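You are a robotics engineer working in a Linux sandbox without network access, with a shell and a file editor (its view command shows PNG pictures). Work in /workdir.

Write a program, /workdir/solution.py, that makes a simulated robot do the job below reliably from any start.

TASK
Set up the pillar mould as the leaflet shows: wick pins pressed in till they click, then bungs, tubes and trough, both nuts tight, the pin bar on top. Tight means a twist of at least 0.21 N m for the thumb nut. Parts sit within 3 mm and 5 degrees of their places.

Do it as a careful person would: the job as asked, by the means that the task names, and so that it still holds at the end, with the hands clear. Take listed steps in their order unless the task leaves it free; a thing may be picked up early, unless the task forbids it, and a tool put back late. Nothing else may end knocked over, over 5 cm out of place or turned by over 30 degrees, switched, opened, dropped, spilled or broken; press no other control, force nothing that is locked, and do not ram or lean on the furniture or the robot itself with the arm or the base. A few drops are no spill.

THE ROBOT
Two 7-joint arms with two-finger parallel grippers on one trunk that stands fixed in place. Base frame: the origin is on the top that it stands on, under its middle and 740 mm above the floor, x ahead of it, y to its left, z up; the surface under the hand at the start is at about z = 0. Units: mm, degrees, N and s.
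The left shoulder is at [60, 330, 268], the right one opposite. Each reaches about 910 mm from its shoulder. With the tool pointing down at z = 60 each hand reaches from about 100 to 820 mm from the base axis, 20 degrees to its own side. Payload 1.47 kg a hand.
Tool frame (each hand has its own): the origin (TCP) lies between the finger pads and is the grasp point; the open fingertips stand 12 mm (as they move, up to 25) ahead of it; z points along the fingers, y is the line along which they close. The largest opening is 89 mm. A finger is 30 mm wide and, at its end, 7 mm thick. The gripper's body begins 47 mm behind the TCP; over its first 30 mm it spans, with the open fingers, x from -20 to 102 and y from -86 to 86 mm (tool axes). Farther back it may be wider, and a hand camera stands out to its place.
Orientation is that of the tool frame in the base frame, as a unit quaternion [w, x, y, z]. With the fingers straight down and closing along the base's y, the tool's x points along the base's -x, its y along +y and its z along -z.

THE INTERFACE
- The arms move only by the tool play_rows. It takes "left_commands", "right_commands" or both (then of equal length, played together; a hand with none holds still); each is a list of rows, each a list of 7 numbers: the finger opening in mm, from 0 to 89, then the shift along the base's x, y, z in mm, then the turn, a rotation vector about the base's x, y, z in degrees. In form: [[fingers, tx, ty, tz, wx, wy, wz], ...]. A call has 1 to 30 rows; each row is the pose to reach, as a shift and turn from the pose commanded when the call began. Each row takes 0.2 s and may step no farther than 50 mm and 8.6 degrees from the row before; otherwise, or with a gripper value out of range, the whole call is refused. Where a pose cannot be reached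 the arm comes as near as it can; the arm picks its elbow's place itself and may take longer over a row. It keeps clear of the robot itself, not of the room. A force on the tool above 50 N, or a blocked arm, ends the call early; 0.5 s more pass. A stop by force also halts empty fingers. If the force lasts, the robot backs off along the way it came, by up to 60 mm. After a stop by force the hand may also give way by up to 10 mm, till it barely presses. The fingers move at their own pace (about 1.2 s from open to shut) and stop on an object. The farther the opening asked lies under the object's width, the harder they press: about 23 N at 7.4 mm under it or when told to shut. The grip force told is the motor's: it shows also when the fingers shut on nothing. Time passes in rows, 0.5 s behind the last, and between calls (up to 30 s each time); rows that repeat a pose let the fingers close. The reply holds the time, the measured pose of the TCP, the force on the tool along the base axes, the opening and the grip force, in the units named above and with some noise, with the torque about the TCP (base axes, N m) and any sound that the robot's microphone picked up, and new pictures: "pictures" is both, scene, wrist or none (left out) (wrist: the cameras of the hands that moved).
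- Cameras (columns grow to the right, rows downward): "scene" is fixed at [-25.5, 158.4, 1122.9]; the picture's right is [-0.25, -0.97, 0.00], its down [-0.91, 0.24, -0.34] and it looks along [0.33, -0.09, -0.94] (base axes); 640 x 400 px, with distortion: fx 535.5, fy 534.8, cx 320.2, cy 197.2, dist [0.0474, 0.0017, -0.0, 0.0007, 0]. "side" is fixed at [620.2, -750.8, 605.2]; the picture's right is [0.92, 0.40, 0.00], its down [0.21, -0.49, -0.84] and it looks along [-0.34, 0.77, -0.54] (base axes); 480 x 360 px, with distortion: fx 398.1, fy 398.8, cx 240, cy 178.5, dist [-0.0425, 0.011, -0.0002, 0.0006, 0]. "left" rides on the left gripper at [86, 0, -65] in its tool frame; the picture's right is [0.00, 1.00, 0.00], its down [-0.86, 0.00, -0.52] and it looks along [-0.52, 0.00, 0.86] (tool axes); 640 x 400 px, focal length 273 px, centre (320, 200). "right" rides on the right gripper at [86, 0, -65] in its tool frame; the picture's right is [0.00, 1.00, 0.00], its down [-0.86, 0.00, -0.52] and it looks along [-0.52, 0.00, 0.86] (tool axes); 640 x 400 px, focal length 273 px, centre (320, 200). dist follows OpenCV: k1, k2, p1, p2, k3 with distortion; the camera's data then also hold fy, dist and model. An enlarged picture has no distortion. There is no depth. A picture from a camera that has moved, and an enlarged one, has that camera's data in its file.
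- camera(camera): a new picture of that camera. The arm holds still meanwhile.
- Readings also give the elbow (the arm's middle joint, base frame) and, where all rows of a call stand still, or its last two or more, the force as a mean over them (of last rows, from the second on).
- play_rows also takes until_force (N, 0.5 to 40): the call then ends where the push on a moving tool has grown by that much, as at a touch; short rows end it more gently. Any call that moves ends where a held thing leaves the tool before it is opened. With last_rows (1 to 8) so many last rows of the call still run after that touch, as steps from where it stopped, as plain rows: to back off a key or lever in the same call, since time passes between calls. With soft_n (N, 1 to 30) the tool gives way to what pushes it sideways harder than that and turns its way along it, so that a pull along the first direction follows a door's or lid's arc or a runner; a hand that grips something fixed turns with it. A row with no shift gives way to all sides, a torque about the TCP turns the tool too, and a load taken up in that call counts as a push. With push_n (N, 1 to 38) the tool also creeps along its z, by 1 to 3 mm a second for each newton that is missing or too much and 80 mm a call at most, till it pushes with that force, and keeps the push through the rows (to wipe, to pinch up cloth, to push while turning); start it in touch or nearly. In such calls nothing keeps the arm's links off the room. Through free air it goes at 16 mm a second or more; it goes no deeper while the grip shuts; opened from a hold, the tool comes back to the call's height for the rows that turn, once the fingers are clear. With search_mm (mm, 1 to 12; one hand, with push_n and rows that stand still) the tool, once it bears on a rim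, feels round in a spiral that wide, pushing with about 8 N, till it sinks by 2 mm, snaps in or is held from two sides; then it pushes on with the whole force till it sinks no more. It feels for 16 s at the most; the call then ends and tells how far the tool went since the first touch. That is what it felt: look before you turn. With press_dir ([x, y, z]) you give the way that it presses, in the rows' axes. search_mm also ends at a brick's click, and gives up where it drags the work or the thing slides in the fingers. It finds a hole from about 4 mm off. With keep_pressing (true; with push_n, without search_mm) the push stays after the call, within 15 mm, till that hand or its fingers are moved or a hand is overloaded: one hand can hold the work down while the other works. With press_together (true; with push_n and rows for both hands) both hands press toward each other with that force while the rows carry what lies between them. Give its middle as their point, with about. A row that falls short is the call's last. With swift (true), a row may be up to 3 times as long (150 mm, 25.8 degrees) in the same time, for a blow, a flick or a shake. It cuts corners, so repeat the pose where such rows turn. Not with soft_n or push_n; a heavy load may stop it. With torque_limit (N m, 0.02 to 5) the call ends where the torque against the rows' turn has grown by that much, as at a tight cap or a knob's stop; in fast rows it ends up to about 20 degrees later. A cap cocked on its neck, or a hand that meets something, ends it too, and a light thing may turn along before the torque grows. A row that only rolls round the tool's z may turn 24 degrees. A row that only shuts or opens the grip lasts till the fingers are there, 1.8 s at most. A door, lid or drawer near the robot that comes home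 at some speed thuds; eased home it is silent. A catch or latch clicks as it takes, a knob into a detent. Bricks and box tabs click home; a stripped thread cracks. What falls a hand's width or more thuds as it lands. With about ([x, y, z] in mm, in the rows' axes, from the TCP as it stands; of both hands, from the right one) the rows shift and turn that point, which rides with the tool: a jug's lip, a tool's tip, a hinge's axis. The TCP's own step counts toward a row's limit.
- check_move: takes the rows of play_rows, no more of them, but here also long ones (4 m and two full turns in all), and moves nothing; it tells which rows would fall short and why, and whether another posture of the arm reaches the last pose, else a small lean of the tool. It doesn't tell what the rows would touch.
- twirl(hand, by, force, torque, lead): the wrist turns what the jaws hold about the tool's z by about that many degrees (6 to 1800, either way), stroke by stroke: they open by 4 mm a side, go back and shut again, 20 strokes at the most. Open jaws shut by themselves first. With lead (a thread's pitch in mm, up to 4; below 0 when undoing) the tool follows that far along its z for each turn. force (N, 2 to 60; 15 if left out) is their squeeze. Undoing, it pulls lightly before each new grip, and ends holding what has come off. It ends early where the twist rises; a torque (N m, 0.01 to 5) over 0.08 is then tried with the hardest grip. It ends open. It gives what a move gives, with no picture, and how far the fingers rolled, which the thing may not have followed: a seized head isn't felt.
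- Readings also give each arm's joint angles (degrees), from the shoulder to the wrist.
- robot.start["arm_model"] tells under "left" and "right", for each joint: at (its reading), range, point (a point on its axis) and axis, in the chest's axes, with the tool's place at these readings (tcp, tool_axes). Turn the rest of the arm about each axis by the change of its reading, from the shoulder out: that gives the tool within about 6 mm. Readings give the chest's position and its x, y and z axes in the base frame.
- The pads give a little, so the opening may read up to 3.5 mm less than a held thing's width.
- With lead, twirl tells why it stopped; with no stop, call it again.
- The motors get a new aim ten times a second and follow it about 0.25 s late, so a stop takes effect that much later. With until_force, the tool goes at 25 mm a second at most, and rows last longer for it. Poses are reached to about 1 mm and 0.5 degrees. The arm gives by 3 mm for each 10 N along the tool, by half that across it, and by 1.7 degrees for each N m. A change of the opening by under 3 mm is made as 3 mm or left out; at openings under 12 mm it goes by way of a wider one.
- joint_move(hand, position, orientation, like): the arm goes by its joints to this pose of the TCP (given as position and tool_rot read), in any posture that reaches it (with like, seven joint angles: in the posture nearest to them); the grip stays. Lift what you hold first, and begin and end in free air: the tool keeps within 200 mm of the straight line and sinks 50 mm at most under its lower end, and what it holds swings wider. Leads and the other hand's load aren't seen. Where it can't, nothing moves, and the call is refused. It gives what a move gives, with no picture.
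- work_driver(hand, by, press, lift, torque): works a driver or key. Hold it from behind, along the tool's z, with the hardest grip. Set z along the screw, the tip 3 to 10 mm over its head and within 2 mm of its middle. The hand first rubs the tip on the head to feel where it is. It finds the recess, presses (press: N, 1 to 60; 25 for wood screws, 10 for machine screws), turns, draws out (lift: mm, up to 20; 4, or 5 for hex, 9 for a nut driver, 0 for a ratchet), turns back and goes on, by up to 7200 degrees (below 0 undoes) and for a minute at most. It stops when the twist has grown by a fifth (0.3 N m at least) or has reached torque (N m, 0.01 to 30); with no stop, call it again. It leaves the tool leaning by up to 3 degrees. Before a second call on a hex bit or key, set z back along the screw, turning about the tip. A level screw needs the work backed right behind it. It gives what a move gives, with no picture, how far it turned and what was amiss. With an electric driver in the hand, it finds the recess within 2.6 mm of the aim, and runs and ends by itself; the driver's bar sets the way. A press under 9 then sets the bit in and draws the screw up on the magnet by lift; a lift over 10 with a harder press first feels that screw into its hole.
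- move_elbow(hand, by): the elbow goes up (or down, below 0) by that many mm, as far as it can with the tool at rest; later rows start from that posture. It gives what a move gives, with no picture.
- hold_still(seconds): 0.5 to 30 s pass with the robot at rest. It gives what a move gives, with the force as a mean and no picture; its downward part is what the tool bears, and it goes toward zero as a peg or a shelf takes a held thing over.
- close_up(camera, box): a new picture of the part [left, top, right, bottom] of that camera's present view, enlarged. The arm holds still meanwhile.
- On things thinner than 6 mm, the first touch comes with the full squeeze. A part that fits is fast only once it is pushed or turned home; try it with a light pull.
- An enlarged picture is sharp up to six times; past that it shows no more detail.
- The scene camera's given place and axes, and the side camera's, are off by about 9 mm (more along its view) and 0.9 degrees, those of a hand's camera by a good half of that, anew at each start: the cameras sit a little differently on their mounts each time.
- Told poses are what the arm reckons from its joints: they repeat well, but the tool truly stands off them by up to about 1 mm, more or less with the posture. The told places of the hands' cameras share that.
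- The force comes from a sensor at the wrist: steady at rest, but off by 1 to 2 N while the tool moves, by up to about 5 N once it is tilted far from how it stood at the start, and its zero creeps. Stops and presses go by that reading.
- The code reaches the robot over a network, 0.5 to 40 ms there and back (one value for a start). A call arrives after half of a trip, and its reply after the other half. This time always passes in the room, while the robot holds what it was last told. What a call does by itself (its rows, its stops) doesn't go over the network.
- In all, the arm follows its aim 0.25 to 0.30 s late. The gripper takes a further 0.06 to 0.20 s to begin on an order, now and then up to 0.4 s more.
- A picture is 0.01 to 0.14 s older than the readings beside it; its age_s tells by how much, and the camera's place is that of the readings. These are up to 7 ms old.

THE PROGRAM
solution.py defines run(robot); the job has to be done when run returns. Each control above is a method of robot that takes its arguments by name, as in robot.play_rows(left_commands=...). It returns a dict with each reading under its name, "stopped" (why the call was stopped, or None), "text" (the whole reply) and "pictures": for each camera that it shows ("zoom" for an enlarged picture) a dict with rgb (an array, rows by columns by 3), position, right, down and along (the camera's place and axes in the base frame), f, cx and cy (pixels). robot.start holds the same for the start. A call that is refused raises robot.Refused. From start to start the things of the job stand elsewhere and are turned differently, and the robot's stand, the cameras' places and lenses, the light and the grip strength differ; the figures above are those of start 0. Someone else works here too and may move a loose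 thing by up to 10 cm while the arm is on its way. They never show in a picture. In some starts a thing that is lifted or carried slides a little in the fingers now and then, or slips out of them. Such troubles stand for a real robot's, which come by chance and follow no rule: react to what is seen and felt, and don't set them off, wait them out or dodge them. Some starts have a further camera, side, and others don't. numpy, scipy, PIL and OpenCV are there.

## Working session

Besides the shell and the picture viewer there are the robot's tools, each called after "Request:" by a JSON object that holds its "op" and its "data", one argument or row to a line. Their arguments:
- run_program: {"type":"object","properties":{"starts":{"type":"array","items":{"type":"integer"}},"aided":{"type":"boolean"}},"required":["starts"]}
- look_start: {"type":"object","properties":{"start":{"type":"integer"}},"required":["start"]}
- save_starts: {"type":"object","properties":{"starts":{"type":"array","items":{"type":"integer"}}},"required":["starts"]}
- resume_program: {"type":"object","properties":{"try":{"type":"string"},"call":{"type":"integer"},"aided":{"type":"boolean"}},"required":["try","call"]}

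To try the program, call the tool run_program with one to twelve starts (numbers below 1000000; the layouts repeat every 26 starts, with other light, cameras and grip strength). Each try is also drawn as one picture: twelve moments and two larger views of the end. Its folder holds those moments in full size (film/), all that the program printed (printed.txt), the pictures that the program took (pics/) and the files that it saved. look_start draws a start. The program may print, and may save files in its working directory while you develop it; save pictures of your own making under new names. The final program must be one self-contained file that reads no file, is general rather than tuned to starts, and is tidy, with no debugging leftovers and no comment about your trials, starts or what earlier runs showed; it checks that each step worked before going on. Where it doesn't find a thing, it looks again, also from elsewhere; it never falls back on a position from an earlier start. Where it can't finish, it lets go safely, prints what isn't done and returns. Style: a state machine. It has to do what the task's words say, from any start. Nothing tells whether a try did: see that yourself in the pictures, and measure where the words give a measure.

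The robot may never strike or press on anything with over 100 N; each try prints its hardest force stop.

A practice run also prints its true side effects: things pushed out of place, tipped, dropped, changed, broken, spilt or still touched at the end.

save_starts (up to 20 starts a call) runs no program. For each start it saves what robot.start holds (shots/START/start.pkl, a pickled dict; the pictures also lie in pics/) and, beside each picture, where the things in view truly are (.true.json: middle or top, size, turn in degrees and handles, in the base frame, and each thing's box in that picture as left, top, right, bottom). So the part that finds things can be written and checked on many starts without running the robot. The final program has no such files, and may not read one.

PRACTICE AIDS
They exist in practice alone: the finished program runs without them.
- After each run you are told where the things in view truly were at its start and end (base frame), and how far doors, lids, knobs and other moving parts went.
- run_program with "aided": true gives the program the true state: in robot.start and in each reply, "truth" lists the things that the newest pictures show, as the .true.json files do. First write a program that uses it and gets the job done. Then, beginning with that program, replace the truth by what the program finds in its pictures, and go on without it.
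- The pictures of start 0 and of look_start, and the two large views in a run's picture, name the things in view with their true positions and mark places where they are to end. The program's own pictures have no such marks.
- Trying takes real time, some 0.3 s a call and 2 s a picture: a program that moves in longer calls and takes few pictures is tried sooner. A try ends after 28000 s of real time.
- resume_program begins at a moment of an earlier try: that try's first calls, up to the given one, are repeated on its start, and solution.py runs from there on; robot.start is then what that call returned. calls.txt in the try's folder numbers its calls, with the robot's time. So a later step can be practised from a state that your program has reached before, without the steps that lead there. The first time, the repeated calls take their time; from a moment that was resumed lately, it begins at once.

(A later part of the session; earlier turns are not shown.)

```bash
cd /workdir && cat src/e_room.py
```

```text
# ---------------------------------------------------------------- the room and the plans

def hand_clearance(points, place, tool, opening):
    """How far these points stay from the gripper at this pose, and from its way there."""
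    inner, reach = opening / 2, finger_reach(opening)
    corner, behind = (np.interp(opening, [0, 28, 62, 89], values) for values in ([56, 65, 78, 87], [40, 44, 56, 68]))
    low_x, high_x, half_y, front = np.array([
        [-16, 16, inner + 8, reach], [-16, 16, inner + 13, reach - 9], [-16, 16, inner + 18, reach - 38],  # fingers
        [-8, 8, (inner + 18 + corner) / 2, (reach - behind) / 2 - 12], [-8, 8, corner, 8 - behind],        # their links
        [-22, 22, 50, -47], [-38, 38, 52, -90], [-56, 0, 17, -80], [-48, 48, 48, -150],                    # the body
        [75, 108, 22, -63], [0, 108, 15, -98]]).T                                                          # the camera
    x, y, z = ((points - place) @ tool).T[..., None]
    beyond = np.stack([np.maximum(low_x - x, x - high_x), np.abs(y) - half_y, z - front])
    return float((np.linalg.norm(np.maximum(beyond, 0), axis=0) + np.minimum(beyond.max(0), 0)).min(initial=99))


def grasp_path(thing, tool):
    """The TCP's places on its way to grip a thing: at carrying height, just over it, and at the grip."""
    kind = thing.kind
    grip = thing.point(z=kind.tip) - tool @ [-19 * tool[2, 0], 0, finger_reach(kind.gap)]
    over = grip + max(30, kind.height - kind.tip + 14) * UP
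    return over + tool[:, 2] * max(CARRY_HEIGHT - over[2], 0) / tool[2, 2], over, grip


def load_clearance(points, thing, tool):
    """How far these points stay from a thing that is drawn away along a leaning tool."""
    high, over, grip = grasp_path(thing, tool)
    points = points[:, None] - (np.linspace(over, high, 16) - grip)
    beside, under = np.maximum(thing.outline_distance(points), 0), np.minimum(points[..., 2] - thing.centre[2], 0)
    return float(np.hypot(beside, under).min(initial=99))


class Room:
    """What is known of the table: the mould, the loose things, the leaflet and the wall."""

    def __init__(self, hands):
        self.hands, self.base, self.block, self.leaflet = hands, None, None, None
        self.edge, self.loose, self.fitted = COLUMNS[0, 1] + 170, [], set()

    def seated(self, kind, slot, foot=None):
        return Thing(self.base.point(slot, kind.seat if foot is None else foot), self.base.yaw, kind)

    def ahead(self, kind):
        """The room as it will be when this kind's turn comes."""
        room, earlier = copy(self), ORDER[:ORDER.index(kind)]
        room.fitted = {(other, slot) for other in earlier for slot in other.slots}
        room.loose = [thing for thing in self.loose if thing.kind not in earlier]
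        return room

    def standing(self):
        """Everything on the table but the leaflet."""
        mould = [self.seated(POST, slot) for slot in STUDS] + [self.seated(*part) for part in self.fitted]
        return [thing for thing in (self.base, self.block, *mould, *self.loose) if thing]

    def obstacles(self, thing, known_as=None):
        """Points on all that stands near this thing, but for itself and what it sits on."""
        points = [other.surface() for other in self.standing()
                  if other is not known_as and apart(other.centre, thing.centre) > (-1 if other.kind.long else 3)]
        ring = heading(np.arange(0, 360, 12.0))
        for z in np.arange(10, 350, 20.0):
            points += [at(column, z) + (54 if 20 < z < 190 else 66) * ring for column in COLUMNS]
            points.append(z * UP + (52 if z < 120 else 30) * ring)
        if self.leaflet:
            along, z = (grid.reshape(-1, 1) for grid in np.meshgrid(np.linspace(-220, 220, 45), np.linspace(0, 235, 24)))
            points.append(self.leaflet.point(along, z, LEAFLET.width / 2 - 0.65 * z))
        points = np.vstack(points)
        return points[thing.outline_distance(points) < 230]

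    def arm_is_clear(self, hand, joints):
        """Whether the arm at these angles keeps off the wall, the mast and the other arm's resting place."""
        points, axes, tcp, tool = hand.chain.forward(joints)
        housings = points[[3, 5], 1] + 85 * np.abs(axes[[3, 5], 1]) + 50
        extremes = tcp[1] + np.array([[92, 0, -80], [0, 50, -55], [0, -50, -55]]) @ tool[1] + 35
        line = np.vstack([np.linspace(points[3], points[5], 5), points[6], tcp - 70 * tool[:, 2]])
        other = COLUMNS[(1 + hand.side) // 2]
        return (max(*housings, *extremes) < self.edge + 8 and np.hypot(line[:, 0], line[:, 1]).min() > 105
                and np.hypot(*(line - other)[:, :2].T).min() > 245)

    def admits(self, hand, place, tool):
        joints = hand.posture(place, tool)
        return joints is not None and abs(joints[6]) < 162 and joints[3] > 38 and self.arm_is_clear(hand, joints)

    def staging(self, hand, place, tool):
        """The nearest place from which the arm can swing freely, or None."""
        outward = hand.azimuth(place)
        shifts = [(length * (1 + abs(np.sin(np.radians(way)))), length * heading(outward + way))
                  for length in range(30, 300, 30) for way in range(0, 360, 30)]
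        for _, shift in [(0, 0)] + sorted(shifts, key=lambda one: one[0]):
            spot = place + shift
            if (spot[0] > 150 and min(apart(spot, column) for column in COLUMNS) > 265
                    and apart(spot, hand.shoulder) < 620 and self.admits(hand, spot, tool)):
                return spot
        return None

    def outlook(self, hand, outward, radius=380.0, lean=-15.0):
        """A pose high over the table, turned outward by this much or as nearly as the room allows."""
        for angle in sorted(range(-80, 75, 5), key=lambda angle: abs(angle - outward)):
            angle *= hand.side
            place, tool = at(hand.shoulder + radius * heading(angle), 380), attitude(angle + 180, lean)
            if self.admits(hand, place, tool):
                break
        return place, tool


@dataclass
class Plan:
    """Which hand takes which thing, how its tool stands at both ends, and how much room that leaves."""
    hand: Hand
    thing: Thing
    lean: float
    yaw: float
    end_yaw: float
    room: float
    spot: Thing = None      # where the thing is set down on the way; None where it goes to the mould


class Planner:
    """Chooses grips that keep the hand clear of everything, and a stop on the way where one is needed."""
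    LEAST, FAIR, AMPLE = 2.0, 6.0, 14.0
    LEANS = (0.0, -15.0, 15.0, -30.0, 30.0, 40.0)

    LOWEST = {PIN: -2.0, BUNG: 72.0}    # how low the foot of a held part is taken, where that is not its seat

    def __init__(self, room, refused):
        self.room, self.refused = room, refused

    def stance(self, hand, thing, lean, yaws, points):
        """The roomiest of these yaws at which the hand reaches the thing, as (room, yaw), or None."""
        if not 70 < apart(thing.centre, hand.shoulder) < 740:
            return None
        ranked = []
        for yaw in yaws:
            if not any(hand is who and lean == how and apart(thing.centre, where) < 15 and abs(wrap(yaw - way)) < 25
                       for who, how, where, way in self.refused):
                tool = attitude(yaw, lean)
                room = min(self.AMPLE, hand_clearance(points, grasp_path(thing, tool)[2], tool, thing.kind.opening),
                           load_clearance(points, thing, tool) if lean and thing in self.room.loose else 99)
                ranked.append((room - 0.02 * abs(wrap(yaw - hand.azimuth(thing.centre) - 180)), room, yaw))
        for _, room, yaw in sorted(ranked, reverse=True):
            tool = attitude(yaw, lean)
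            high, _, grip = grasp_path(thing, tool)
            if (room >= self.LEAST and all(self.room.admits(hand, place, tool) for place in (grip, high, (grip + high) / 2))
                    and self.room.staging(hand, high, tool) is not None):
                return room, yaw
        return None

    def above(self, pose):
        """The hand and yaw with which to work straight over this place on the mould."""
        for hand in sorted(self.room.hands, key=lambda hand: abs(apart(pose.centre, hand.shoulder) - 380)):
            for yaw in hand.azimuth(pose.centre) + np.array([180, 150, 210, 120, 240]):
                if all(self.room.admits(hand, at(pose.centre, z), attitude(yaw)) for z in (170, CARRY_HEIGHT)):
                    return hand, yaw
        raise Stuck("the mould is out of reach")

    def leans(self, kind):
        return self.LEANS[:3] if kind.long else self.LEANS

    def pick_yaws(self, thing):
        if thing.kind is PIN:
            return [thing.yaw + way for way in range(0, 360, 15) if abs(wrap(way, 180)) > 20]
        return [thing.yaw, thing.yaw + 180] if thing.kind.long else list(range(0, 360, 15))

    def direct(self, thing, slot, known_as=None):
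        """The best plan that takes the thing straight to its place on the mould, or None."""
        kind, plans = thing.kind, []
        target = self.room.seated(kind, slot, self.LOWEST.get(kind))
        here = self.room.obstacles(thing, known_as or thing)
        there = self.room.obstacles(target) if not kind.long else np.zeros((0, 3))
        ways = (0, 180) if kind.long else (30, -30, 150, -150) if kind is not NUT else (60, -60, 120, -120)
        for lean in self.leans(kind) if kind is PIN or kind.long else (0.0,):
            for hand in self.room.hands:
                pick = self.stance(hand, thing, lean, self.pick_yaws(thing), here)
                fit = pick and self.stance(hand, target, lean, [target.yaw + way for way in ways], there)
                if fit:
                    plans.append(Plan(hand, thing, lean, pick[1], fit[1], pick[0]))
            if any(plan.room >= self.FAIR for plan in plans):
                break
        return max(plans, default=None, key=lambda plan: plan.room - 0.02 * max(
            apart(place, plan.hand.shoulder) for place in (thing.centre, target.centre)))

    def is_free(self, spot, known_as):
        points = self.room.obstacles(spot, known_as)
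        return spot.outline_distance(points).min(initial=99) > 20 and spot.surface()[:, 1].max() < self.room.edge - 80

    def relay(self, thing, slot, least):
        """A plan that sets the thing down where it can be taken to the mould when its turn comes, or None."""
        here, base = self.room.obstacles(thing, thing), self.room.base
        later = Planner(self.room.ahead(thing.kind), self.refused) if thing.kind.long else self
        spots = [Thing(base.point(along, 0, across), base.yaw, thing.kind)
                 for along in range(-450, 451, 25) for across in range(-240, 241, 15)]
        spots = [spot for spot in sorted(spots, key=lambda spot: apart(spot.centre, thing.centre))
                 if 130 < spot.centre[0] < 540 and min(apart(spot.centre, column) for column in COLUMNS) > 250]
        for lean in self.leans(thing.kind):
            for hand in sorted(self.room.hands, key=lambda hand: apart(thing.centre, hand.shoulder)):
                pick = self.stance(hand, thing, lean, self.pick_yaws(thing), here)
                for spot in (spot for spot in spots if self.is_free(spot, thing)) if pick and pick[0] >= least else ():
                    drop = self.stance(hand, spot, lean, self.pick_yaws(spot), self.room.obstacles(spot, thing))
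                    onward = drop and drop[0] >= self.FAIR and later.direct(spot, slot, thing)
                    if onward and onward.room >= self.FAIR + 4:
                        return Plan(hand, thing, lean, pick[1], drop[1], pick[0], spot)
        return None

    def make_room(self, kind):
        """A plan that moves a long thing which the growing mould would put out of reach, or None."""
        for thing in self.room.loose:
            if thing.kind.long and ORDER.index(thing.kind) > ORDER.index(kind):
                plan = Planner(self.room.ahead(thing.kind), self.refused).direct(thing, 0.0)
                if not plan or plan.room < self.FAIR:
                    plan = self.relay(thing, 0.0, self.FAIR if kind in (PIN, BUNG) else self.LEAST)
                    if plan:
                        return plan
        return None

    def plan(self, kind, slot):
        """The best way to bring a thing of this kind to this place on the mould, or None."""
        target = self.room.seated(kind, slot)
        things = sorted((thing for thing in self.room.loose if thing.kind is kind),
                        key=lambda thing: apart(thing.centre, target.centre))
        best = None
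        for thing in things:
            plan = self.direct(thing, slot)
            if plan and (not best or plan.room - abs(plan.lean) > best.room - abs(best.lean)):
                best = plan
            if best and best.room >= self.AMPLE and not best.lean:
                break
        if kind is PIN or best and best.room >= self.FAIR:
            return best
        leasts = (self.FAIR,) if best else (self.FAIR, self.LEAST)
        return next(filter(None, (self.relay(thing, slot, least) for least in leasts for thing in things)), best)
```

```bash
cd /workdir && cat src/f_job.py
```

```text
# ---------------------------------------------------------------- the job

NUDGES = sorted(((x, y, 0.0) for x in np.arange(-4.5, 4.6, 1.5) for y in (-1.5, 0.0, 1.5)), key=lambda one: np.hypot(one[0], 1.4 * one[1]))
LONG_NUDGES = sorted(((x, y, yaw) for x in (0.0, -1.5, 1.5) for y in (0.0, -1.5, 1.5) for yaw in (0.0, -0.6, 0.6)),
                     key=lambda one: np.linalg.norm(np.multiply(one, [1, 1, 2.4])))
VANTAGE = 95.0     # the TCP's height over a mark that has to be measured finely
PRESSES = ((7, 0, 0), (12, 0, 0), (15, 0, 0), (16, 0, -2), (16, 0, 2), (18, 0, 4), (18, 0, -4), (20, 0, -6), (20, 0, 0), (20, 0, 6),
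           (22, 2, 0), (22, -2, 0))
FEEDS = {PIN: (19.5, 10, 3), BUNG: (120, 86, 2), TUBE: (19, 12, 6), TROUGH: (109, 101, 4), NUT: (126, 112, 3), BAR: (125, 118, 2.5)}


class Job:
    """The state machine: each state is a method that returns the next one."""

    def __init__(self, robot):
        self.robot, self.sounds = robot, []
        self.left, self.right = self.hands = Hand(robot, "left", self.sounds), Hand(robot, "right", self.sounds)
        self.room = Room(self.hands)
        self.planner = Planner(self.room, [])
        self.hand = self.kind = self.slot = self.plan = self.hold = self.target = None
        self.parked, self.tries = set(), {}

    def run(self):
        state = self.survey
        while state:
            try:
                state = state()
            except Slipped:
                state = self.recover
            except Stuck as reason:
                print("Stopped:", reason)
                state = None
        self.withdraw()

    def count(self, step, most):
        """Counts the tries at a step, and gives up after too many."""
        self.tries[step] = self.tries.get(step, 0) + 1
        if self.tries[step] > most:
            raise Stuck(f"{step} did not work")

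    def unlatched(self):
        """How many of the pins that clicked home have been heard to spring out again."""
        return sum(kind is PIN for kind, _ in self.room.fitted) - self.sounds.count("snap") + self.sounds.count("pop")

    # ------------------------------------------------------------ getting about

    def travel(self, hand, place, tool):
        """Takes the hand to a pose at carrying height or over it, with the other arm out of the way."""
        other = self.right if hand is self.left else self.left
        if other not in self.parked:
            self.park(other)
        self.parked.discard(hand)
        return self.go(hand, place, tool)

    def go(self, hand, place, tool):
        """Rises, draws out to where the arm can swing, swings, and goes in to the pose; False where it falls short."""
        start = at(hand.aim, max(hand.aim[2], CARRY_HEIGHT))
        legs = [(hand.move, start, hand.aim_tool)]
        if apart(start, place) > 60 or np.linalg.norm(turn_of(tool @ hand.aim_tool.T)) > 20:
            here, there = self.room.staging(hand, start, hand.aim_tool), self.room.staging(hand, place, tool)
            if there is None:
                raise Stuck("there is no way for the arm")
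            joints = hand.joints
            if here is not None:
                joints = hand.posture(here, hand.aim_tool)
                legs.append((hand.move, here, hand.aim_tool))
            if not all(self.room.arm_is_clear(hand, way) for way in np.linspace(joints, hand.posture(there, tool), 10)[1:-1]):
                angle = -20 * hand.side
                legs.append((hand.swing, at(hand.shoulder + 330 * heading(angle), CARRY_HEIGHT + 20),
                             turn([0, 0, angle - hand.azimuth(there)]) @ tool))
            legs.append((hand.swing, there, tool))
        arrived = True
        for move, *pose in legs + [(hand.move, place, tool)]:
            if not hand.is_at(*pose):
                arrived = move(*pose)
                if hand.stopped:
                    raise Stuck("the arm met something on its way")
        return arrived

    def park(self, hand):
        self.go(hand, *self.room.outlook(hand, 70, lean=0))
        self.parked.add(hand)

    def withdraw(self):
        for hand in self.hands:
            try:
                if hand.loaded:
                    hand.loaded = False
                    hand.feel(at(hand.aim, 25), force=3)
                    hand.grip(self.kind.opening)
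                if hand not in self.parked:
                    self.park(hand)
            except Stuck as reason:
                print("Stopped:", reason)
        missing = [f"{kind.name} at {slot:+.0f}" for kind in ORDER for slot in kind.slots if (kind, slot) not in self.room.fitted]
        print("Not done: " + ", ".join(missing) if missing else "The mould is set up.")

    # ------------------------------------------------------------ looking

    def look_round(self, hand, angles):
        views = []
        for outward in angles:
            self.go(hand, *self.room.outlook(hand, outward, 330 if outward < -60 else 380))
            views.append(hand.look())
            if hand is self.left and not self.room.base:
                self.room.edge = max(self.room.edge, table_edge(views) - 12)
        hand.wood = np.median([view.wood[:2] for view in views], axis=0)
        for view in views:
            view.wood[:2] = hand.wood
        return views

    def calibrate(self, hand, earlier):
        """Fits the camera's mount and the base's pose to the sockets, seen from five sides."""
        base, views = self.room.base, []
        middle = base.point(min(SOCKETS[1:-1], key=lambda along: apart(base.point(along), hand.shoulder)))
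        for way, z, lean in ((180, 280, 0), (80, 175, 0), (180, 175, -25), (280, 175, 0), (240, 132, 0)):
            tool = attitude(hand.azimuth(middle) + way, lean)
            if not views:
                self.travel(hand, at(middle, z), tool)
            hand.move(at(middle, max(z, 175)), tool)
            if z >= 175 or hand.feel(at(middle, z)):
                views.append(hand.look(at(middle, BASE.marks.z), 0.46 * (z + 70)))
        hand.move(at(middle, CARRY_HEIGHT))
        for slack in (22, 3):
            sightings = [(view, [(along, view.project(centre)) for along, centre in find_marks(view, base, BASE.marks, slack)])
                         for view in views]
            if sum(bool(pixels) for _, pixels in sightings) < 3:
                raise Stuck("the base's sockets cannot be made out")
            hand.mount, base, misfit = adjust(sightings, base, hand.mount)
        if misfit > 1.0:
            raise Stuck("the views of the base's sockets disagree")
        self.room.base = Thing(base.centre, base.yaw, BASE)
        for view in earlier:
            view.set_mount(hand.mount)

    def take_stock(self, views):
        """Notes where the loose things are that these views show."""
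        room = self.room
        centre, half = np.array([300.0, room.edge - 625, 0.0]), (380, 640)
        room.leaflet = next(iter(search(LEAFLET, views, centre, half)), room.leaflet)
        room.loose = [thing for thing in room.loose if thing.kind is PIN]
        for kind in (TROUGH, BAR, BLOCK, TUBE, BUNG, NUT):
            wanted = 1 if kind is BLOCK else sum((kind, slot) not in room.fitted for slot in kind.slots)
            for pose in self.unclaimed(search(kind, views, centre, half), kind)[:wanted]:
                if kind is BLOCK and room.block:
                    self.shift(room.block, pose)
                elif kind is BLOCK:
                    room.block = Thing(pose.centre, pose.yaw, BLOCK)
                    room.loose += [Thing(pose.point(along, PIN_FOOT), pose.yaw, PIN) for along in BLOCK.marks.places]
                else:
                    room.loose.append(Thing(pose.centre, pose.yaw, kind))

    def unclaimed(self, poses, kind, known_as=None):
        """Those of the poses that no other known thing accounts for."""
        others = [other for other in self.room.standing() if other is not known_as and (kind is not BLOCK or other.kind not in (PIN, BLOCK))]
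        return [pose for pose in poses if all(other.outline_distance(pose.centre) > 6 for other in others)]

    def shift(self, thing, pose):
        """Takes a new pose for a thing; the block's pins go with it."""
        yaw = thing.yaw + wrap(pose.yaw - thing.yaw, 180)
        if thing is self.room.block:
            for pin in (other for other in self.room.loose if other.kind is PIN):
                along = (pin.centre - thing.centre) @ heading(thing.yaw)
                pin.centre, pin.yaw = Pose(pose.centre, yaw).point(along, PIN_FOOT), yaw
        thing.centre, thing.yaw = pose.centre, yaw

    def sight(self, thing):
        """Looks for the thing round its known place, and notes where it is; False where it doesn't show."""
        view = self.hand.look(thing.point(z=thing.kind.height), 125 + thing.kind.length / 3)
        poses = self.unclaimed(search(thing.kind, [view], thing.centre, 115, 0.4), thing.kind, thing)
        for pose in poses:
            if apart(pose.centre, thing.centre) < 9 and abs(wrap(pose.yaw - thing.yaw, 180)) < 6:
                return True
        if poses:
            self.shift(thing, poses[0])
        return bool(poses)

    def gauge(self, pose, marks, near, slack):
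        """The pose as its marks round the place near give it, or None."""
        span = 1.6 * marks.radius + slack + (8 if len(marks.places) == 1 else 50)
        return measure(self.hand.look(at(near, pose.centre[2] + marks.z), span), pose, marks, slack)

    def mould_marks(self):
        """The marks that show on the mould before the present part is on."""
        free = tuple(slot for slot in SOCKETS if (self.kind, slot) not in self.room.fitted or self.kind is PIN)
        if self.kind in (PIN, BUNG, TUBE):
            return replace(FLANGES if self.kind is TUBE else BASE.marks, places=free)
        if self.kind is TROUGH:
            return Marks(SOCKETS, TUBE.seat + TUBE.height, TUBE.marks.radius, dark)
        return replace(TROUGH.marks, z=TROUGH.seat + TROUGH.marks.z, shade=dark)

    def check_base(self):
        """Measures where the base stands now."""
        base = self.room.base
        for _ in range(2):
            pose = self.gauge(base, self.mould_marks(), base.point(np.clip(self.slot, -100, 100)), 6)
            if pose:
                base.centre, base.yaw = pose.centre, pose.yaw
                return True
            for pose in search(BASE, [self.hand.look()], base.centre, 115, 0.3)[:1]:
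                self.shift(base, pose)
        return False

    # ------------------------------------------------------------ states

    def survey(self):
        seen = {self.right: self.look_round(self.right, (-15, 28, 70))}
        self.parked.add(self.right)
        seen[self.left] = self.look_round(self.left, (-15, 28, 70, -42, -75))
        poses = search(BASE, sum(seen.values(), []), np.array([330.0, 0.0, 0.0]), (300, 600))
        if not poses:
            raise Stuck("the mould's base is not to be seen")
        self.room.base = Thing(poses[0].centre, poses[0].yaw, BASE)
        self.calibrate(self.left, seen[self.left])
        self.room.edge = table_edge(seen[self.left])
        self.park(self.left)
        self.parked.discard(self.right)
        seen[self.right] += self.look_round(self.right, (-42, -75))
        self.calibrate(self.right, seen[self.right])
        self.take_stock(sum(seen.values(), []))
        return self.choose

    def look_again(self):
        views = []
        for hand in self.hands:
            self.travel(hand, *self.room.outlook(hand, 70))
            views += self.look_round(hand, (70, 28, -15, -42, -75))
        self.take_stock(views)
        return self.choose

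    def choose(self):
        room = self.room
        if self.unlatched() > 0:
            return self.reseat
        todo = [(kind, slot) for kind in ORDER for slot in sorted(kind.slots, reverse=kind is TUBE)
                if (kind, slot) not in room.fitted]
        if not todo:
            return None
        self.kind, self.slot = todo[0]
        self.count(f"fitting the {self.kind.name} at {self.slot:+.0f}", 16)
        self.plan = self.planner.make_room(self.kind) or self.planner.plan(self.kind, self.slot)
        if not self.plan:
            self.count(f"finding a {self.kind.name} within reach for {self.slot:+.0f}", 3)
            return self.look_again
        self.hand, self.kind = self.plan.hand, self.plan.thing.kind
        return self.approach

    def approach(self):
        plan, hand = self.plan, self.hand
        tool = attitude(plan.yaw, plan.lean)
        if not self.travel(hand, grasp_path(plan.thing, tool)[0], tool):
            return self.refuse()
        hand.grip(plan.thing.kind.opening)
        shown = self.room.block if self.kind is PIN else plan.thing
        before = shown.centre
        if not self.sight(shown):
            return self.look_again
        if shown.centre is not before:
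            return self.choose
        return self.grasp

    def refuse(self):
        """Drops a plan that the arm cannot follow."""
        self.planner.refused.append((self.hand, self.plan.lean, self.plan.thing.centre, self.plan.yaw))
        return self.choose

    def grasp(self):
        plan, hand, kind, thing = self.plan, self.hand, self.kind, self.plan.thing
        tool = attitude(plan.yaw, plan.lean)
        high, over, grip = grasp_path(thing, tool)
        if not hand.reaches([high, over, grip], tool):
            return self.refuse()
        shown = self.room.block if kind is PIN else thing
        if hand.feel(at(over, BUNG.height + VANTAGE) if kind is BUNG and not plan.lean else over, tool):
            pose = self.gauge(shown, shown.kind.marks, thing.centre, 11 if shown.kind.long else 8)
            if pose:
                self.shift(shown, pose)
                if kind.long:
                    tool = attitude(plan.yaw + wrap(thing.yaw - plan.yaw, 180), plan.lean)
                high, over, grip = grasp_path(thing, tool)
                if hand.feel(over, tool) and hand.feel(grip, tool, 3, 3):
                    if kind is BUNG: self.gauge(thing, kind.marks, thing.centre, 3)  # DEBUG
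                    hand.grip(max(kind.gap - 14, 0))
                    if abs(hand.gap - kind.gap) < 2.8:
                        return self.lift
                    hand.grip(kind.opening)
        hindered = "out of reach" in hand.text or "was blocked" in hand.text
        hand.move(at(hand.aim, max(hand.aim[2], over[2])))
        hand.move(high)
        return self.refuse() if hindered else self.choose

    def lift(self):
        hand, thing = self.hand, self.plan.thing
        pose = Pose(thing.centre - hand.tool[:, 1] * ((thing.centre - hand.place) @ hand.tool[:, 1]), thing.yaw)
        seen = self.kind.marks and self.gauge(pose, self.kind.marks, pose.centre, 3)
        if seen and self.kind is BUNG and not self.plan.lean:
            seen.centre += crossing(hand.eye(), seen.point(z=BUNG.height), pose.centre, hand.tool[:, 0])
        pose = seen or pose
        self.hold = Pose(hand.tool.T @ (pose.centre - hand.place), pose.yaw - yaw_of(hand.tool))
        self.room.loose.remove(thing)
        hand.loaded = True
        high, over, _ = grasp_path(thing, hand.aim_tool)
        hand.move(over, step=10)
        hand.move(high)
        return self.set_down if self.plan.spot else self.carry

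    def held(self):
        """Where the thing in the hand is."""
        return Pose(self.hand.place + self.hand.tool @ self.hold.centre, yaw_of(self.hand.tool) + self.hold.yaw)

    def has_slid(self):
        """Whether the held thing's marks show that it has moved in the fingers."""
        pose = self.held()
        if self.kind is PIN:
            self.hand.look(pose.centre, 30)  # DEBUG
            return False
        seen = self.gauge(pose, self.kind.marks, pose.centre, 6)
        return not seen or apart(seen.centre, pose.centre) > 1.3 or abs(wrap(seen.yaw - pose.yaw)) > 0.6

    def set_down(self):
        """Stands the held thing on the table: on the spot that was planned, or else where it came from."""
        plan, hand = self.plan, self.hand
        for spot, yaw in ((plan.spot, plan.end_yaw), (plan.thing, plan.yaw))[not plan.spot:]:
            tool = attitude(yaw, plan.lean)
            high, over, grip = grasp_path(spot, tool)
            if self.travel(hand, high, tool) and hand.reaches([over, grip], tool):
                if hand.feel(over + 20 * UP):
                    hand.feel(at(over, (spot.centre - tool @ self.hold.centre)[2] - 4), force=3, step=2)
                if hand.touched:
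                    self.room.loose.append(Thing(at(self.held().centre, 0), self.held().yaw, self.kind))
                    hand.grip(self.kind.opening)
                    hand.move(at(hand.aim, hand.aim[2] + over[2] - grip[2]))
                    hand.move(high)
                    return self.choose
                hand.move(high)
            self.planner.refused.append((hand, plan.lean, spot.centre, yaw))
        raise Stuck(f"the {self.kind.name} cannot be set down")

    def over_slot(self, foot):
        """The pose of the tool that holds the part over its place with its foot at this height."""
        yaw = self.plan.end_yaw
        if self.kind.long:
            yaw += wrap(self.target.yaw - self.hold.yaw - yaw, 180)
        tool = attitude(yaw, self.plan.lean)
        return at(self.target.centre, foot) - tool @ self.hold.centre, tool

    def carry(self):
        """Takes the part over its place, and measures that place afresh."""
        hand, kind, base = self.hand, self.kind, self.room.base
        self.target = self.room.seated(kind, self.slot, 0.0)
        place, tool = self.over_slot(kind.above)
        aside = (16 + 1.3 * kind.width) * heading(wrap(base.yaw + 90, 180)) * kind.long
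        if not self.travel(hand, at(place + aside, CARRY_HEIGHT), tool):
            raise Stuck("the mould is out of reach")
        if not kind.long:
            hand.feel(at(place, TIPS.z + VANTAGE if kind is BUNG else max(place[2], 190)), tool)
        if self.has_slid():
            return self.set_down
        if not self.check_base():
            raise Stuck("the mould is not to be made out")
        self.target = self.room.seated(kind, self.slot, 0.0)
        if kind in (BUNG, BAR):
            self.target = self.gauge(self.target, replace(TIPS, places=kind.marks.places), self.target.centre, 2.5) or self.target
        return self.feed

    def feed(self):
        """Lowers the part into its place, feeling round for it where it meets an edge."""
        hand, kind = self.hand, self.kind
        through, bottom, force = FEEDS[kind]
        if kind.long:
            place, level = self.over_slot(kind.above)
            hand.move(at(place, hand.aim[2]), level)
        for number, (along, across, yaw) in enumerate(LONG_NUDGES if kind.long else NUDGES):
            place, level = self.over_slot(kind.above)
            top, tool = Pose(place, yaw_of(level)).point(along, 0, across), turn([0, 0, yaw]) @ level
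            hand.move(at(top, hand.aim[2]), tool)
            if hand.feel(top, tool):
                hand.move(top, tool)
                if kind is BUNG:  # DEBUG
                    hand.feel(top - (kind.above - 126) * UP, tool, force, 3)  # DEBUG
                    self.gauge(self.target, replace(TIPS, places=MIDDLE), self.target.centre, 2.5)  # DEBUG
                if kind is not TUBE or hand.feel(top - (kind.above - bottom - 26) * UP, tool, force):
                    hand.feel(top - (kind.above - bottom) * UP, tool, force, 2 if kind is not BUNG else 3)
                if self.held().centre[2] < through:
                    return {PIN: self.press, NUT: self.tighten}.get(kind, self.let_go)
            early = hand.aim[2] > top[2] - 2
            hand.move(at(hand.aim, max(top[2], hand.aim[2] + 14 * early)), step=15)
            if kind is PIN and (early or number % 6 == 1):
                self.sound_out_pin()
            elif kind is not PIN and self.has_slid():
                break
        if kind is PIN:
            raise Stuck("the pin does not go in")
        hand.move(at(hand.aim, CARRY_HEIGHT))
        return self.set_down

    def sound_out_pin(self):
        """Finds how far the held pin stands out of the fingers by touching the base with it."""
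        hand = self.hand
        start = hand.aim
        beside = start + 20 * heading(self.room.base.yaw + 90)
        hand.feel(beside + 8 * UP)
        if not hand.feel(beside - (self.held().centre[2] + 4) * UP, force=3, step=2.5):
            self.hold.centre = self.hold.centre + hand.tool.T @ UP * (BASE.height - self.held().centre[2])
        hand.move(at(beside, self.over_slot(PIN.above)[0][2]))

    def press(self):
        """Presses the pin home till it clicks, rocking it about its foot where it stands askew."""
        hand, foot = self.hand, at(self.target.centre, PIN.seat)
        tool = self.over_slot(PIN.seat)[1]
        hand.loaded = False
        for force, *angles in PRESSES:
            rock = turn(np.array(angles) @ heading(yaw_of(tool) + np.array([0, 90])))
            hand.push(foot - rock @ tool @ self.hold.centre, rock @ tool, force)
            if self.unlatched() < 0:
                break
        return self.let_go

    def tighten(self):
        hand = self.hand
        hand.grip(NUT.opening - 4)
        hand.move(at(hand.aim, 159))
        for _ in range(12):
            hand.twirl(by=720, force=15, torque=0.3, lead=1.5)
            if "rose to the torque" in hand.text:
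                return self.let_go
            hand.move(at(hand.aim, max(hand.aim[2], 153.5)))
        raise Stuck("the nut does not tighten")

    def let_go(self):
        hand = self.hand
        if hand.opening < self.kind.gap + 8:
            hand.grip(self.kind.opening)
        self.room.fitted.add((self.kind, self.slot))
        hand.move(at(hand.aim, max(hand.aim[2] + 20, 190)), step=20)
        seat = self.room.seated(self.kind, self.slot)
        if self.kind.marks:
            self.gauge(seat, self.kind.marks, seat.centre, 12)
        hand.move(at(hand.aim, CARRY_HEIGHT))
        return self.choose

    def reseat(self):
        """Presses the pins on their tips, the likeliest first, till the one that sprang out clicks again."""
        self.count("pressing the pins home", 8)
        slots = [slot for kind, slot in self.room.fitted if kind is PIN]
        for slot in sorted(slots, key=lambda slot: abs(slot - self.slot)):
            if self.unlatched() > 0:
                self.press_tip(slot)
        return self.choose

    def press_tip(self, slot):
        """Presses one pin down with the end of a finger, steering its tip over its socket."""
        socket = self.room.seated(PIN, slot, 0.0)
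        hand, yaw = self.planner.above(socket)
        self.hand = hand
        tool = attitude(yaw)
        finger = 4.0 * tool[:, 1] + finger_reach(0) * UP
        self.travel(hand, at(socket.centre, CARRY_HEIGHT), tool)
        hand.grip(0)
        hand.feel(at(socket.centre, TIPS.z + VANTAGE))
        tip = self.gauge(socket, replace(TIPS, places=MIDDLE), socket.centre, 12) or socket
        hand.move(at(tip.centre, TIPS.z + 12) + finger)
        if not hand.feel(at(tip.centre, TIPS.z - 3) + finger, force=1.5, step=1) and hand.touched:
            before = self.unlatched()
            for force in (3, 9, 15, 18, 22):
                hand.push(socket.centre + finger, tool, force)
                if self.unlatched() < before:
                    break
        hand.move(at(hand.aim, hand.aim[2] + 10), step=5)
        hand.move(at(hand.aim, CARRY_HEIGHT))

    def recover(self):
        raise Stuck(f"the {self.kind.name} slipped out")


def run(robot):
    Job(robot).run()
```

```bash
cd /workdir && ls && cat build.sh mkexp.sh mkfull.sh brief.sh show.sh ed.py && cat dbg2.py && cat vv.py t7.py t10.py t16.py dv.py; ls runs | tail -20; nproc; free -g
```

```text
base.py
brief.sh
build.sh
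dbg.py
dbg2.py
dev.py
dv.py
ed.py
exp.py
kin.py
last_exp.txt
lib.py
m.png
mkexp.sh
mkfull.sh
mont.py
mounts.pkl
o1.txt
o2.txt
pics
q1.png
q13.png
runs
shots
show.sh
solution.py
src
src_v1
start0
t1.py
t10.py
t11.py
t12.py
t13.py
t14.py
t15.py
t16.py
t17.py
t2.py
t3.py
t4.py
t5.py
t6.py
t7.py
t8.py
t9.py
truth.py
until.txt
vis0.py
vv.py
#!/bin/bash
# build.sh [snapshot.pkl]  -> solution.py with the debugging harness;  build.sh final -> clean
cd /workdir; cat src/[a-z]_*.py > solution.py
[ "$1" = final ] && exit
cat dbg2.py >> solution.py
python3 -c "import sys; print('RESUME =', repr(open(sys.argv[1],'rb').read()) if len(sys.argv)>1 else None)" $1 >> solution.py
#!/bin/bash
# mkexp.sh snapshot.pkl < body : an experiment on top of the program; body defines exp(job)
./build.sh $1; cat until.txt >> solution.py; tee last_exp.txt >> solution.py; cat >> solution.py <<'F'
def run(robot):
    job=Job(Spy(robot)); restore(job,_p.loads(RESUME)); exp(job)
F
#!/bin/bash
# mkfull.sh < body : an experiment from the start; body defines exp(job)
./build.sh; cat until.txt >> solution.py; tee last_exp.txt >> solution.py; cat >> solution.py <<'F'
def run(robot):
    job=Job(Spy(robot)); exp(job); log('END real %.0f'%(_t.time()-job.robot.t0))
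F
#!/bin/bash
# brief.sh run : one line per plan
for D in "$@"; do echo "== $D"; python3 - $D <<'F'
import sys,re,glob
D=glob.glob('runs/'+sys.argv[1])[0]; out=[]; cur=''; n=0
for l in open(D+'/spy.txt'):
    m=re.match(r'(\d+) (\w+)',l)
    if m:
        n=m.group(1); z=re.search(r't[\d.]+ \[[^,]*, [^,]*, ([^\]]*)\]',l)
        if 'TOUCH' in l: cur+=f' T{z.group(1)}'
        if 'left the tool' in l: pass
        if 'push_=' in l: cur+=' p' if not cur.endswith('p') else 'p'
        if 'twirl' in l: cur+=f' w{float(z.group(1)):.0f}'+('!' if 'rose to' in l else '')
        h=re.search(r'heard: ([^\']*)',l)
        if h: cur+=' '+h.group(1).upper()+'@'+n
        for k,t in (('REFUSED','REFUSED'),('out of reach','SHORT'),('fall short','chk-short'),('passed its limit','OVERLOAD'),('was blocked','BLOCKED'),('left the','LEFT')):
            if k in l: cur+=f' {t}@{n}'
    elif '# PLAN' in l:
        out.append(cur); p=l.split(); cur=f"{n}: {p[2]} {float(p[3]):.0f} {p[4][0]} ({float(p[5][1:]):.0f} {float(p[6]):.0f})"+(f" lean{float(p[10]):.0f}" if float(p[10]) else '')+(' RELAY' if p[17]!='None' else '')
    elif '# marks' in l and 'NONE' in l: cur+=f' nomark@{l.split()[2]}'
    elif '# search' in l and 'NONE' in l: cur+=f' no-{l.split()[2]}@{l.split()[3]}'
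    elif '# slid' in l and 'None' not in l:
        v=[float(x) for x in re.findall(r'-?\d+\.\d*(?:e-?\d+)?',l)]
        if max(map(abs,v[:2]))>0.6 or abs(v[-1])>0.3: cur+=' slid(%.1f,%.1f,%.1f)@%s'%(v[0],v[1],v[-1],n)
    elif '# >' in l and re.search(r'(approach|grasp|check\w*|carry|lift) -> (choose|look_again|recover|\w*lost\w*)',l): cur+=' ['+l.split('> ',1)[1].strip().replace(' ','')+']'
    elif '# NOTE' in l: cur+=' {'+l.split('NOTE')[1].strip()+'}'
    elif '# END' in l: cur+=' '+l.strip()[2:]
out.append(cur); print('\n'.join(o for o in out if o))
F
done
#!/bin/bash
# show.sh from to [width]; env D=run dir
D=${D:-$(ls -d runs/* | tail -1)}
sed -E "s/.head pan, tilt: \[[^]]*\].,? ?//; s/ \[\]$//" $D/spy.txt | sed 's/T\[[^]]*\]//; s/J\[[^]]*\]//; s/play_r //; s/stopped in row//; s/([a-z]* hand)//; s/until=/u/; s/, / /g' | awk -v a=${1:-0} -v b=${2:-99999} '$1!="#"{n=$1} n>=a && n<=b' | grep -v -E '^[0-9]+ (close_|camera|check_) [lr]$' | cut -c1-${3:-150}
def sub(f,a,b,n=1):
    s=open(f).read(); assert a in s,(f,a); open(f,'w').write(s.replace(a,b) if n==0 else s.replace(a,b,n))
def cut(f,a,b,new):
    s=open(f).read(); i=s.index(a); j=s.index(b,i) if b else len(s); open(f,'w').write(s[:i]+new+s[j:])
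A,B,C,D,E,J=['/workdir/src/'+x for x in ('a_geometry.py','b_view.py','c_find.py','d_arm.py','e_room.py','f_job.py')]


# ======== debugging harness (not part of the final program)
import pickle as _p, time as _t, traceback as _tb
def log(*a):
    with open('spy.txt','a') as f, np.printoptions(precision=1,suppress=True,linewidth=200): print('   #',*a,file=f)
class Spy:
    def __init__(s,r): s._r=r; s.start=r.start; s.Refused=r.Refused; s.n=0; s.t0=_t.time()
    def __getattr__(s,name):
        f=getattr(s._r,name)
        def g(**k):
            s.n+=1
            try: r=f(**k)
            except Exception as e:
                open('spy.txt','a').write(f'{s.n} {name} REFUSED {e}\n'); raise
            h='left' if 'left_commands' in k or 'left' in (k.get('hand'),k.get('camera')) else 'right'
            extra=[l[:260].replace('the force on the tool changed by as much as was asked; the commanded pose now lies on the row\'s line, as far along as the tool got','TOUCH') for l in r['text'].split('\n') if not l.startswith(('left_','right_','chest','clock','left joints','right joints','head pan','hardest press','stops so far','taken','every row')) and 'of its own' not in l]
            opts=''.join(f' {a[:5]}={b}' for a,b in k.items() if not a.endswith('commands') and a not in('hand','camera','box','position','orientation','like'))
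            s_=f"{s.n} {name[:6]} {h[0]}{opts}"
            if h+'_position' in r and name not in('camera','close_up','check_move'): s_+=f" t{r['clock']} {r[h+'_position']} F{r[h+'_force']} T{r[h+'_wrist_torque']} g{r[h+'_finger_gap']} J{[round(x) for x in r[h+'_joint angles']]}"
            if r.get('truth') and name in('camera','close_up'): _p.dump(r['truth'],open(f't{s.n:04d}.pkl','wb'))
            open('spy.txt','a').write(s_+(f' {extra}' if extra else '')+'\n')
            return r
        return g
_look=Hand.look
def _look2(self,*a,**k):
    v=_look(self,*a,**k); d=dict(v.__dict__); d['rgb']=cv2.imencode('.jpg',v.rgb[...,::-1].astype('u1'),[1,96,cv2.IMWRITE_JPEG_SAMPLING_FACTOR,0x111111])[1].tobytes()
    v.n=self.robot.n; _p.dump(d,open(f'v{v.n:04d}.pkl','wb')); return v
Hand.look=_look2
def _fmt(p): return None if p is None else f'({p.centre[0]:.1f} {p.centre[1]:.1f} {p.centre[2]:.0f} {p.yaw:.1f})'
_fm=find_marks
def find_marks(view,pose,marks,slack):
    f=_fm(view,pose,marks,slack)
    _p.dump((pose.centre,pose.yaw,(marks.places,marks.z,marks.radius,marks.shade.__name__),slack),open(f'm{view.n:04d}.pkl','wb'))
    log('marks',view.n,f'r{marks.radius}',' '.join('%d:%.1f,%.1f'%(a,*(c-pose.point(a))[:2]) for a,c in f) or 'NONE'); return f
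_se=search
def search(kind,views,*a):
    t=_t.time(); f=_se(kind,views,*a); log('search',kind.name,views[0].n,' '.join(_fmt(p) for p in f[:7]) or 'NONE'); return f
def _trace(name):
    f=getattr(Job,name)
    def g(self,*a,**k):
        r=f(self,*a,**k); P=self.plan
        if name=='choose' and r and P: log('PLAN',P.thing.kind.name,self.slot,P.hand.name,_fmt(P.thing),'lean',P.lean,'yaw %.0f %.0f room %.1f'%(P.yaw,P.end_yaw,P.room),'spot',_fmt(P.spot),'real %.0f'%(_t.time()-self.robot.t0))
        if name=='lift': log('hold',self.hold.centre,'%.2f'%self.hold.yaw)
        if name=='has_slid' and r: log('NOTE slid')
        if name=='press_tip': log('NOTE tip',a[0])
        if name=='sound_out_pin': log('NOTE out %.1f'%np.linalg.norm(self.hold.centre))
        if name=='calibrate': log('mount',a[0].mount,_fmt(self.room.base),self.room.edge)
        if name in STATES:
            log('>',name,'->',getattr(r,'__name__',r))
            _p.dump(self.snapshot(getattr(r,'__name__',None)),open(f's{self.robot.n:04d}.pkl','wb'))
        return r
    g.__name__=name; setattr(Job,name,g)
STATES=[n for n in 'survey choose approach grasp lift set_down slide carry feed press tighten let_go check inspect look_again recover reseat'.split() if hasattr(Job,n)]
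for _n in STATES+['has_slid','press_tip','sound_out_pin','calibrate']:
    if hasattr(Job,_n): _trace(_n)
def _snap(self,state):
    R=self.room; T=lambda t: None if t is None else (t.centre,t.yaw,t.kind.name if hasattr(t,'kind') else None)
    return dict(state=state,base=T(R.base),block=T(R.block),leaflet=T(R.leaflet),edge=R.edge,loose=[T(t) for t in R.loose],fitted=[(k.name,s) for k,s in R.fitted],
                hands=[(h.mount,h.wood,h.opening,h in self.parked) for h in self.hands])
Job.snapshot=_snap
def restore(job,d):
    K={k.name:k for k in (BASE,BLOCK,LEAFLET)+ORDER}; R=job.room
    T=lambda t: None if t is None else Thing(t[0],t[1],K.get(t[2],LEAFLET))
    R.base,R.block,R.leaflet,R.edge=T(d['base']),T(d['block']),T(d['leaflet']),d['edge']; R.loose=[T(t) for t in d['loose']]; R.fitted={(K[k],s) for k,s in d['fitted']}
    job.sounds+=['snap']*sum(k=='pin' for k,s in d['fitted'])
    for h,(m,w,o,p) in zip(job.hands,d['hands']):
        h.mount,h.wood,h.opening=m,w,o
        if p: job.parked.add(h)
def run(robot):
    job=Job(Spy(robot))
    if RESUME:
        restore(job,_p.loads(RESUME)); job.survey=lambda: job.choose
    job.run(); log('END real %.0f'%(_t.time()-job.robot.t0))

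_follow=Hand.follow
def _follow2(self,reply,place,tool,straight=True):
    way=place-self.aim; r=_follow(self,reply,place,tool,straight)
    if r: open('miss.txt','a').write(' '.join('%.2f'%x for x in (self.robot.n,self.side,straight,*way,*(self.place-place),*place))+'\n')
    return r
Hand.follow=_follow2
# vv.py run n n n ... -> m.png : views with the marks expected (green) and found (magenta)
from dv import *
import os
D=sorted(glob.glob('runs/'+sys.argv[1]+'*'))[0]; ims=[]
args=sys.argv[2:]; sc=1; cols=2
for a in list(args):
    if a.startswith('s='): sc=float(a[2:]); args.remove(a)
    if a.startswith('c='): cols=int(a[2:]); args.remove(a)
for a in args:
    d=D
    if ':' in a: d=sorted(glob.glob('runs/'+a.split(':')[0]+'*'))[0]; a=a.split(':')[1]
    n=int(a); v=ld(f'{d}/v{n:04d}.pkl'); im=np.ascontiguousarray(255*(v.rgb/255)**0.8,'u1')
    if os.path.exists(f'{d}/m{n:04d}.pkl'):
        c,y,(pl,z,r,sh),sl=pickle.load(open(f'{d}/m{n:04d}.pkl','rb')); P=Pose(c,y); M=Marks(pl,z,r,globals()[sh])
        for al in pl:
            for p in v.project(P.point(al,z)+r*heading(np.arange(0,360,45.))): cv2.circle(im,tuple(int(x) for x in np.clip(p,-99,999)),1,(0,255,0),-1)
        for al,cc in find_marks(v,P,M,sl):
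            for p in v.project(cc+r*heading(np.arange(22,360,45.))): cv2.circle(im,tuple(int(x) for x in p),1,(255,0,255),-1)
    cv2.putText(im,a,(5,20),0,0.7,(255,255,0),2); ims.append(im)
tile(ims,'m.png',cols,sc)
from dv import *
class FR:
    def __init__(s,st): s.start=st
def room_of(s):
    T=truth(s); st=pickle.load(open(f'shots/{s}/start.pkl','rb')); J=Job(FR(st)); R=J.room
    P=lambda t,k,z=0: Thing(at(t['centre'],z),t['yaw']%180,k)
    R.base=P(T['base'][0],BASE); by=R.base.centre[1]
    R.edge=525 if by<-50 else 625 if by<40 else 725 if by<140 else 825
    R.leaflet=Thing(np.array([max(R.base.centre[0]+175,max(t['centre'][0] for k in('tube','bung','nut') for t in T.get(k,[]) if abs(t['centre'][1]-by)<230 or k=='x' ) +30 if False else 0),by,0]),90,LEAFLET)
    for k in (BUNG,TUBE,TROUGH,BAR,NUT): R.loose+=[P(t,k) for t in T.get(k.name,[])]
    pins=np.array([t['centre'] for t in T['pin']]); yaw=T['pin'][0]['yaw']%180; al=(pins-pins[0])@heading(yaw)
    c=pins[0]+heading(yaw)*(al.max()-80); R.block=Thing(at(c,0),yaw,BLOCK)
    R.loose+=[Thing(R.block.point(a,6),yaw,PIN) for a in BLOCK.marks.places]
    return J
for s in map(int,sys.argv[1:]):
    J=room_of(s); R=J.room; out=[]; t=time.time()
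    for k in ORDER:
        o=''
        for slot in (k.slots[::-1] if k is TUBE else k.slots):
            for _ in range(5):
                if not any(x.kind is k for x in R.loose): R.fitted.add((k,slot)); break
                p=J.planner.make_room(k) or J.planner.plan(k,slot)
                if not p: o+=' FAIL'+str([x.centre[:2] for x in R.loose if x.kind is k]); R.fitted.add((k,slot)); break
                o+=' '+(p.thing.kind.name.upper() if p.thing.kind is not k else '')+p.hand.name[0]+(f'{p.lean:+.0f}' if p.lean else '')+(f'/{p.room:.0f}' if p.room<10 else '')
                th=p.thing; R.loose.remove(th)
                if p.spot: R.loose.append(p.spot); o+=f'>{apart(p.spot.centre,th.centre):.0f}'
                else: R.fitted.add((k,slot)); break
        out.append(k.name[:2]+':'+o)
    print(s,'|'.join(out),'%.0fs'%(time.time()-t),flush=True)
from dv import *
import solution as S
class FR:
    def __init__(s,st): s.start=st
def load(run,n):
    D=sorted(glob.glob('runs/'+run+'*'))[0]; s=int(D.split('start')[1])
    st=pickle.load(open(f'shots/{s%26}/start.pkl','rb')); J=S.Job(FR(st)); S.restore(J,pickle.load(open(f'{D}/s{n:04d}.pkl','rb'))); return J
if __name__=='__main__':
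    J=load('030_start3',556); R=J.room; P=J.planner
    print(R.edge,R.base,R.leaflet,[(t.kind.name,t.centre,t.yaw) for t in R.loose])
    th=[t for t in R.loose if t.kind is S.TROUGH][0]; here=R.obstacles(th,th); tg=R.seated(S.TROUGH,0)
    for h in J.hands:
        for yaw in (th.yaw,th.yaw+180):
            tool=attitude(yaw); hi,ov,g=S.grasp_path(th,tool)
            print(h.name,yaw,S.hand_clearance(here,g,tool,66),R.admits(h,g,tool),R.admits(h,hi,tool),h.posture(g,tool),R.staging(h,hi,tool))
        for yaw in (tg.yaw,tg.yaw+180):
            tool=attitude(yaw); hi,ov,g=S.grasp_path(tg,tool)
            print('  fit',h.name,yaw,R.admits(h,g,tool),R.admits(h,hi,tool),h.posture(g,tool),R.staging(h,hi,tool))
import pickle,glob,sys,re,numpy as np
D=glob.glob('runs/'+sys.argv[1])[0]; a,b=int(sys.argv[2]),int(sys.argv[3]); last=None
for f in sorted(glob.glob(D+'/t*.pkl')):
    n=int(f[-8:-4])
    if a<=n<=b:
        T=[t for t in pickle.load(open(f,'rb')) if sys.argv[4] in t['name']]
        s=' '.join('(%d %d %d %s)'%(*t['centre'],'t%d'%t['tilt'] if 'tilt' in t else '') for t in sorted(T,key=lambda t:t['centre'][1]))
        if s and s!=last: print(n,s); last=s
import pickle,glob,sys,time
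for f in sorted(glob.glob('/workdir/src/[a-z]_*.py')): exec(compile(open(f).read(),f,'exec'))
from truth import truth
np.set_printoptions(precision=2,suppress=True,linewidth=170)
def ld(f,mount=None):
    v=View.__new__(View); v.__dict__=pickle.load(open(f,'rb'))
    if isinstance(v.rgb,bytes): v.rgb=cv2.imdecode(np.frombuffer(v.rgb,'u1'),1)[...,::-1]
    v.rgb=np.ascontiguousarray(v.rgb,'f4')
    if not hasattr(v,'wood'): v.wood=wood_tint(v.rgb)
    if not hasattr(v,'gap'): v.gap=89
    if mount is not None: v.set_mount(mount)
    return v
def tile(ims,out,cols,scale=1):
    h=max(i.shape[0] for i in ims); w=max(i.shape[1] for i in ims); rows=(len(ims)+cols-1)//cols
    M=np.zeros((rows*h,cols*w,3),'u1')
    for k,i in enumerate(ims):
        if i.ndim==2: i=np.dstack([i]*3)
        M[k//cols*h:k//cols*h+i.shape[0],k%cols*w:k%cols*w+i.shape[1]]=np.clip(i,0,255)
    cv2.imwrite(out,cv2.resize(M[...,::-1],None,fx=scale,fy=scale,interpolation=cv2.INTER_AREA if scale<1 else cv2.INTER_CUBIC))
031_start34
031_start37
031_start39
031_start41
031_start44
031_start46
031_start47
031_start51
032_start30
033_start30
034_start30
035_start30
036_start27
036_start28
036_start30
036_start32
036_start37
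036_start39
036_start41
036_start44
2
               total        used        free      shared  buff/cache   available
Mem:               3           0           3           0           0           3
Swap:              0           0           0
```

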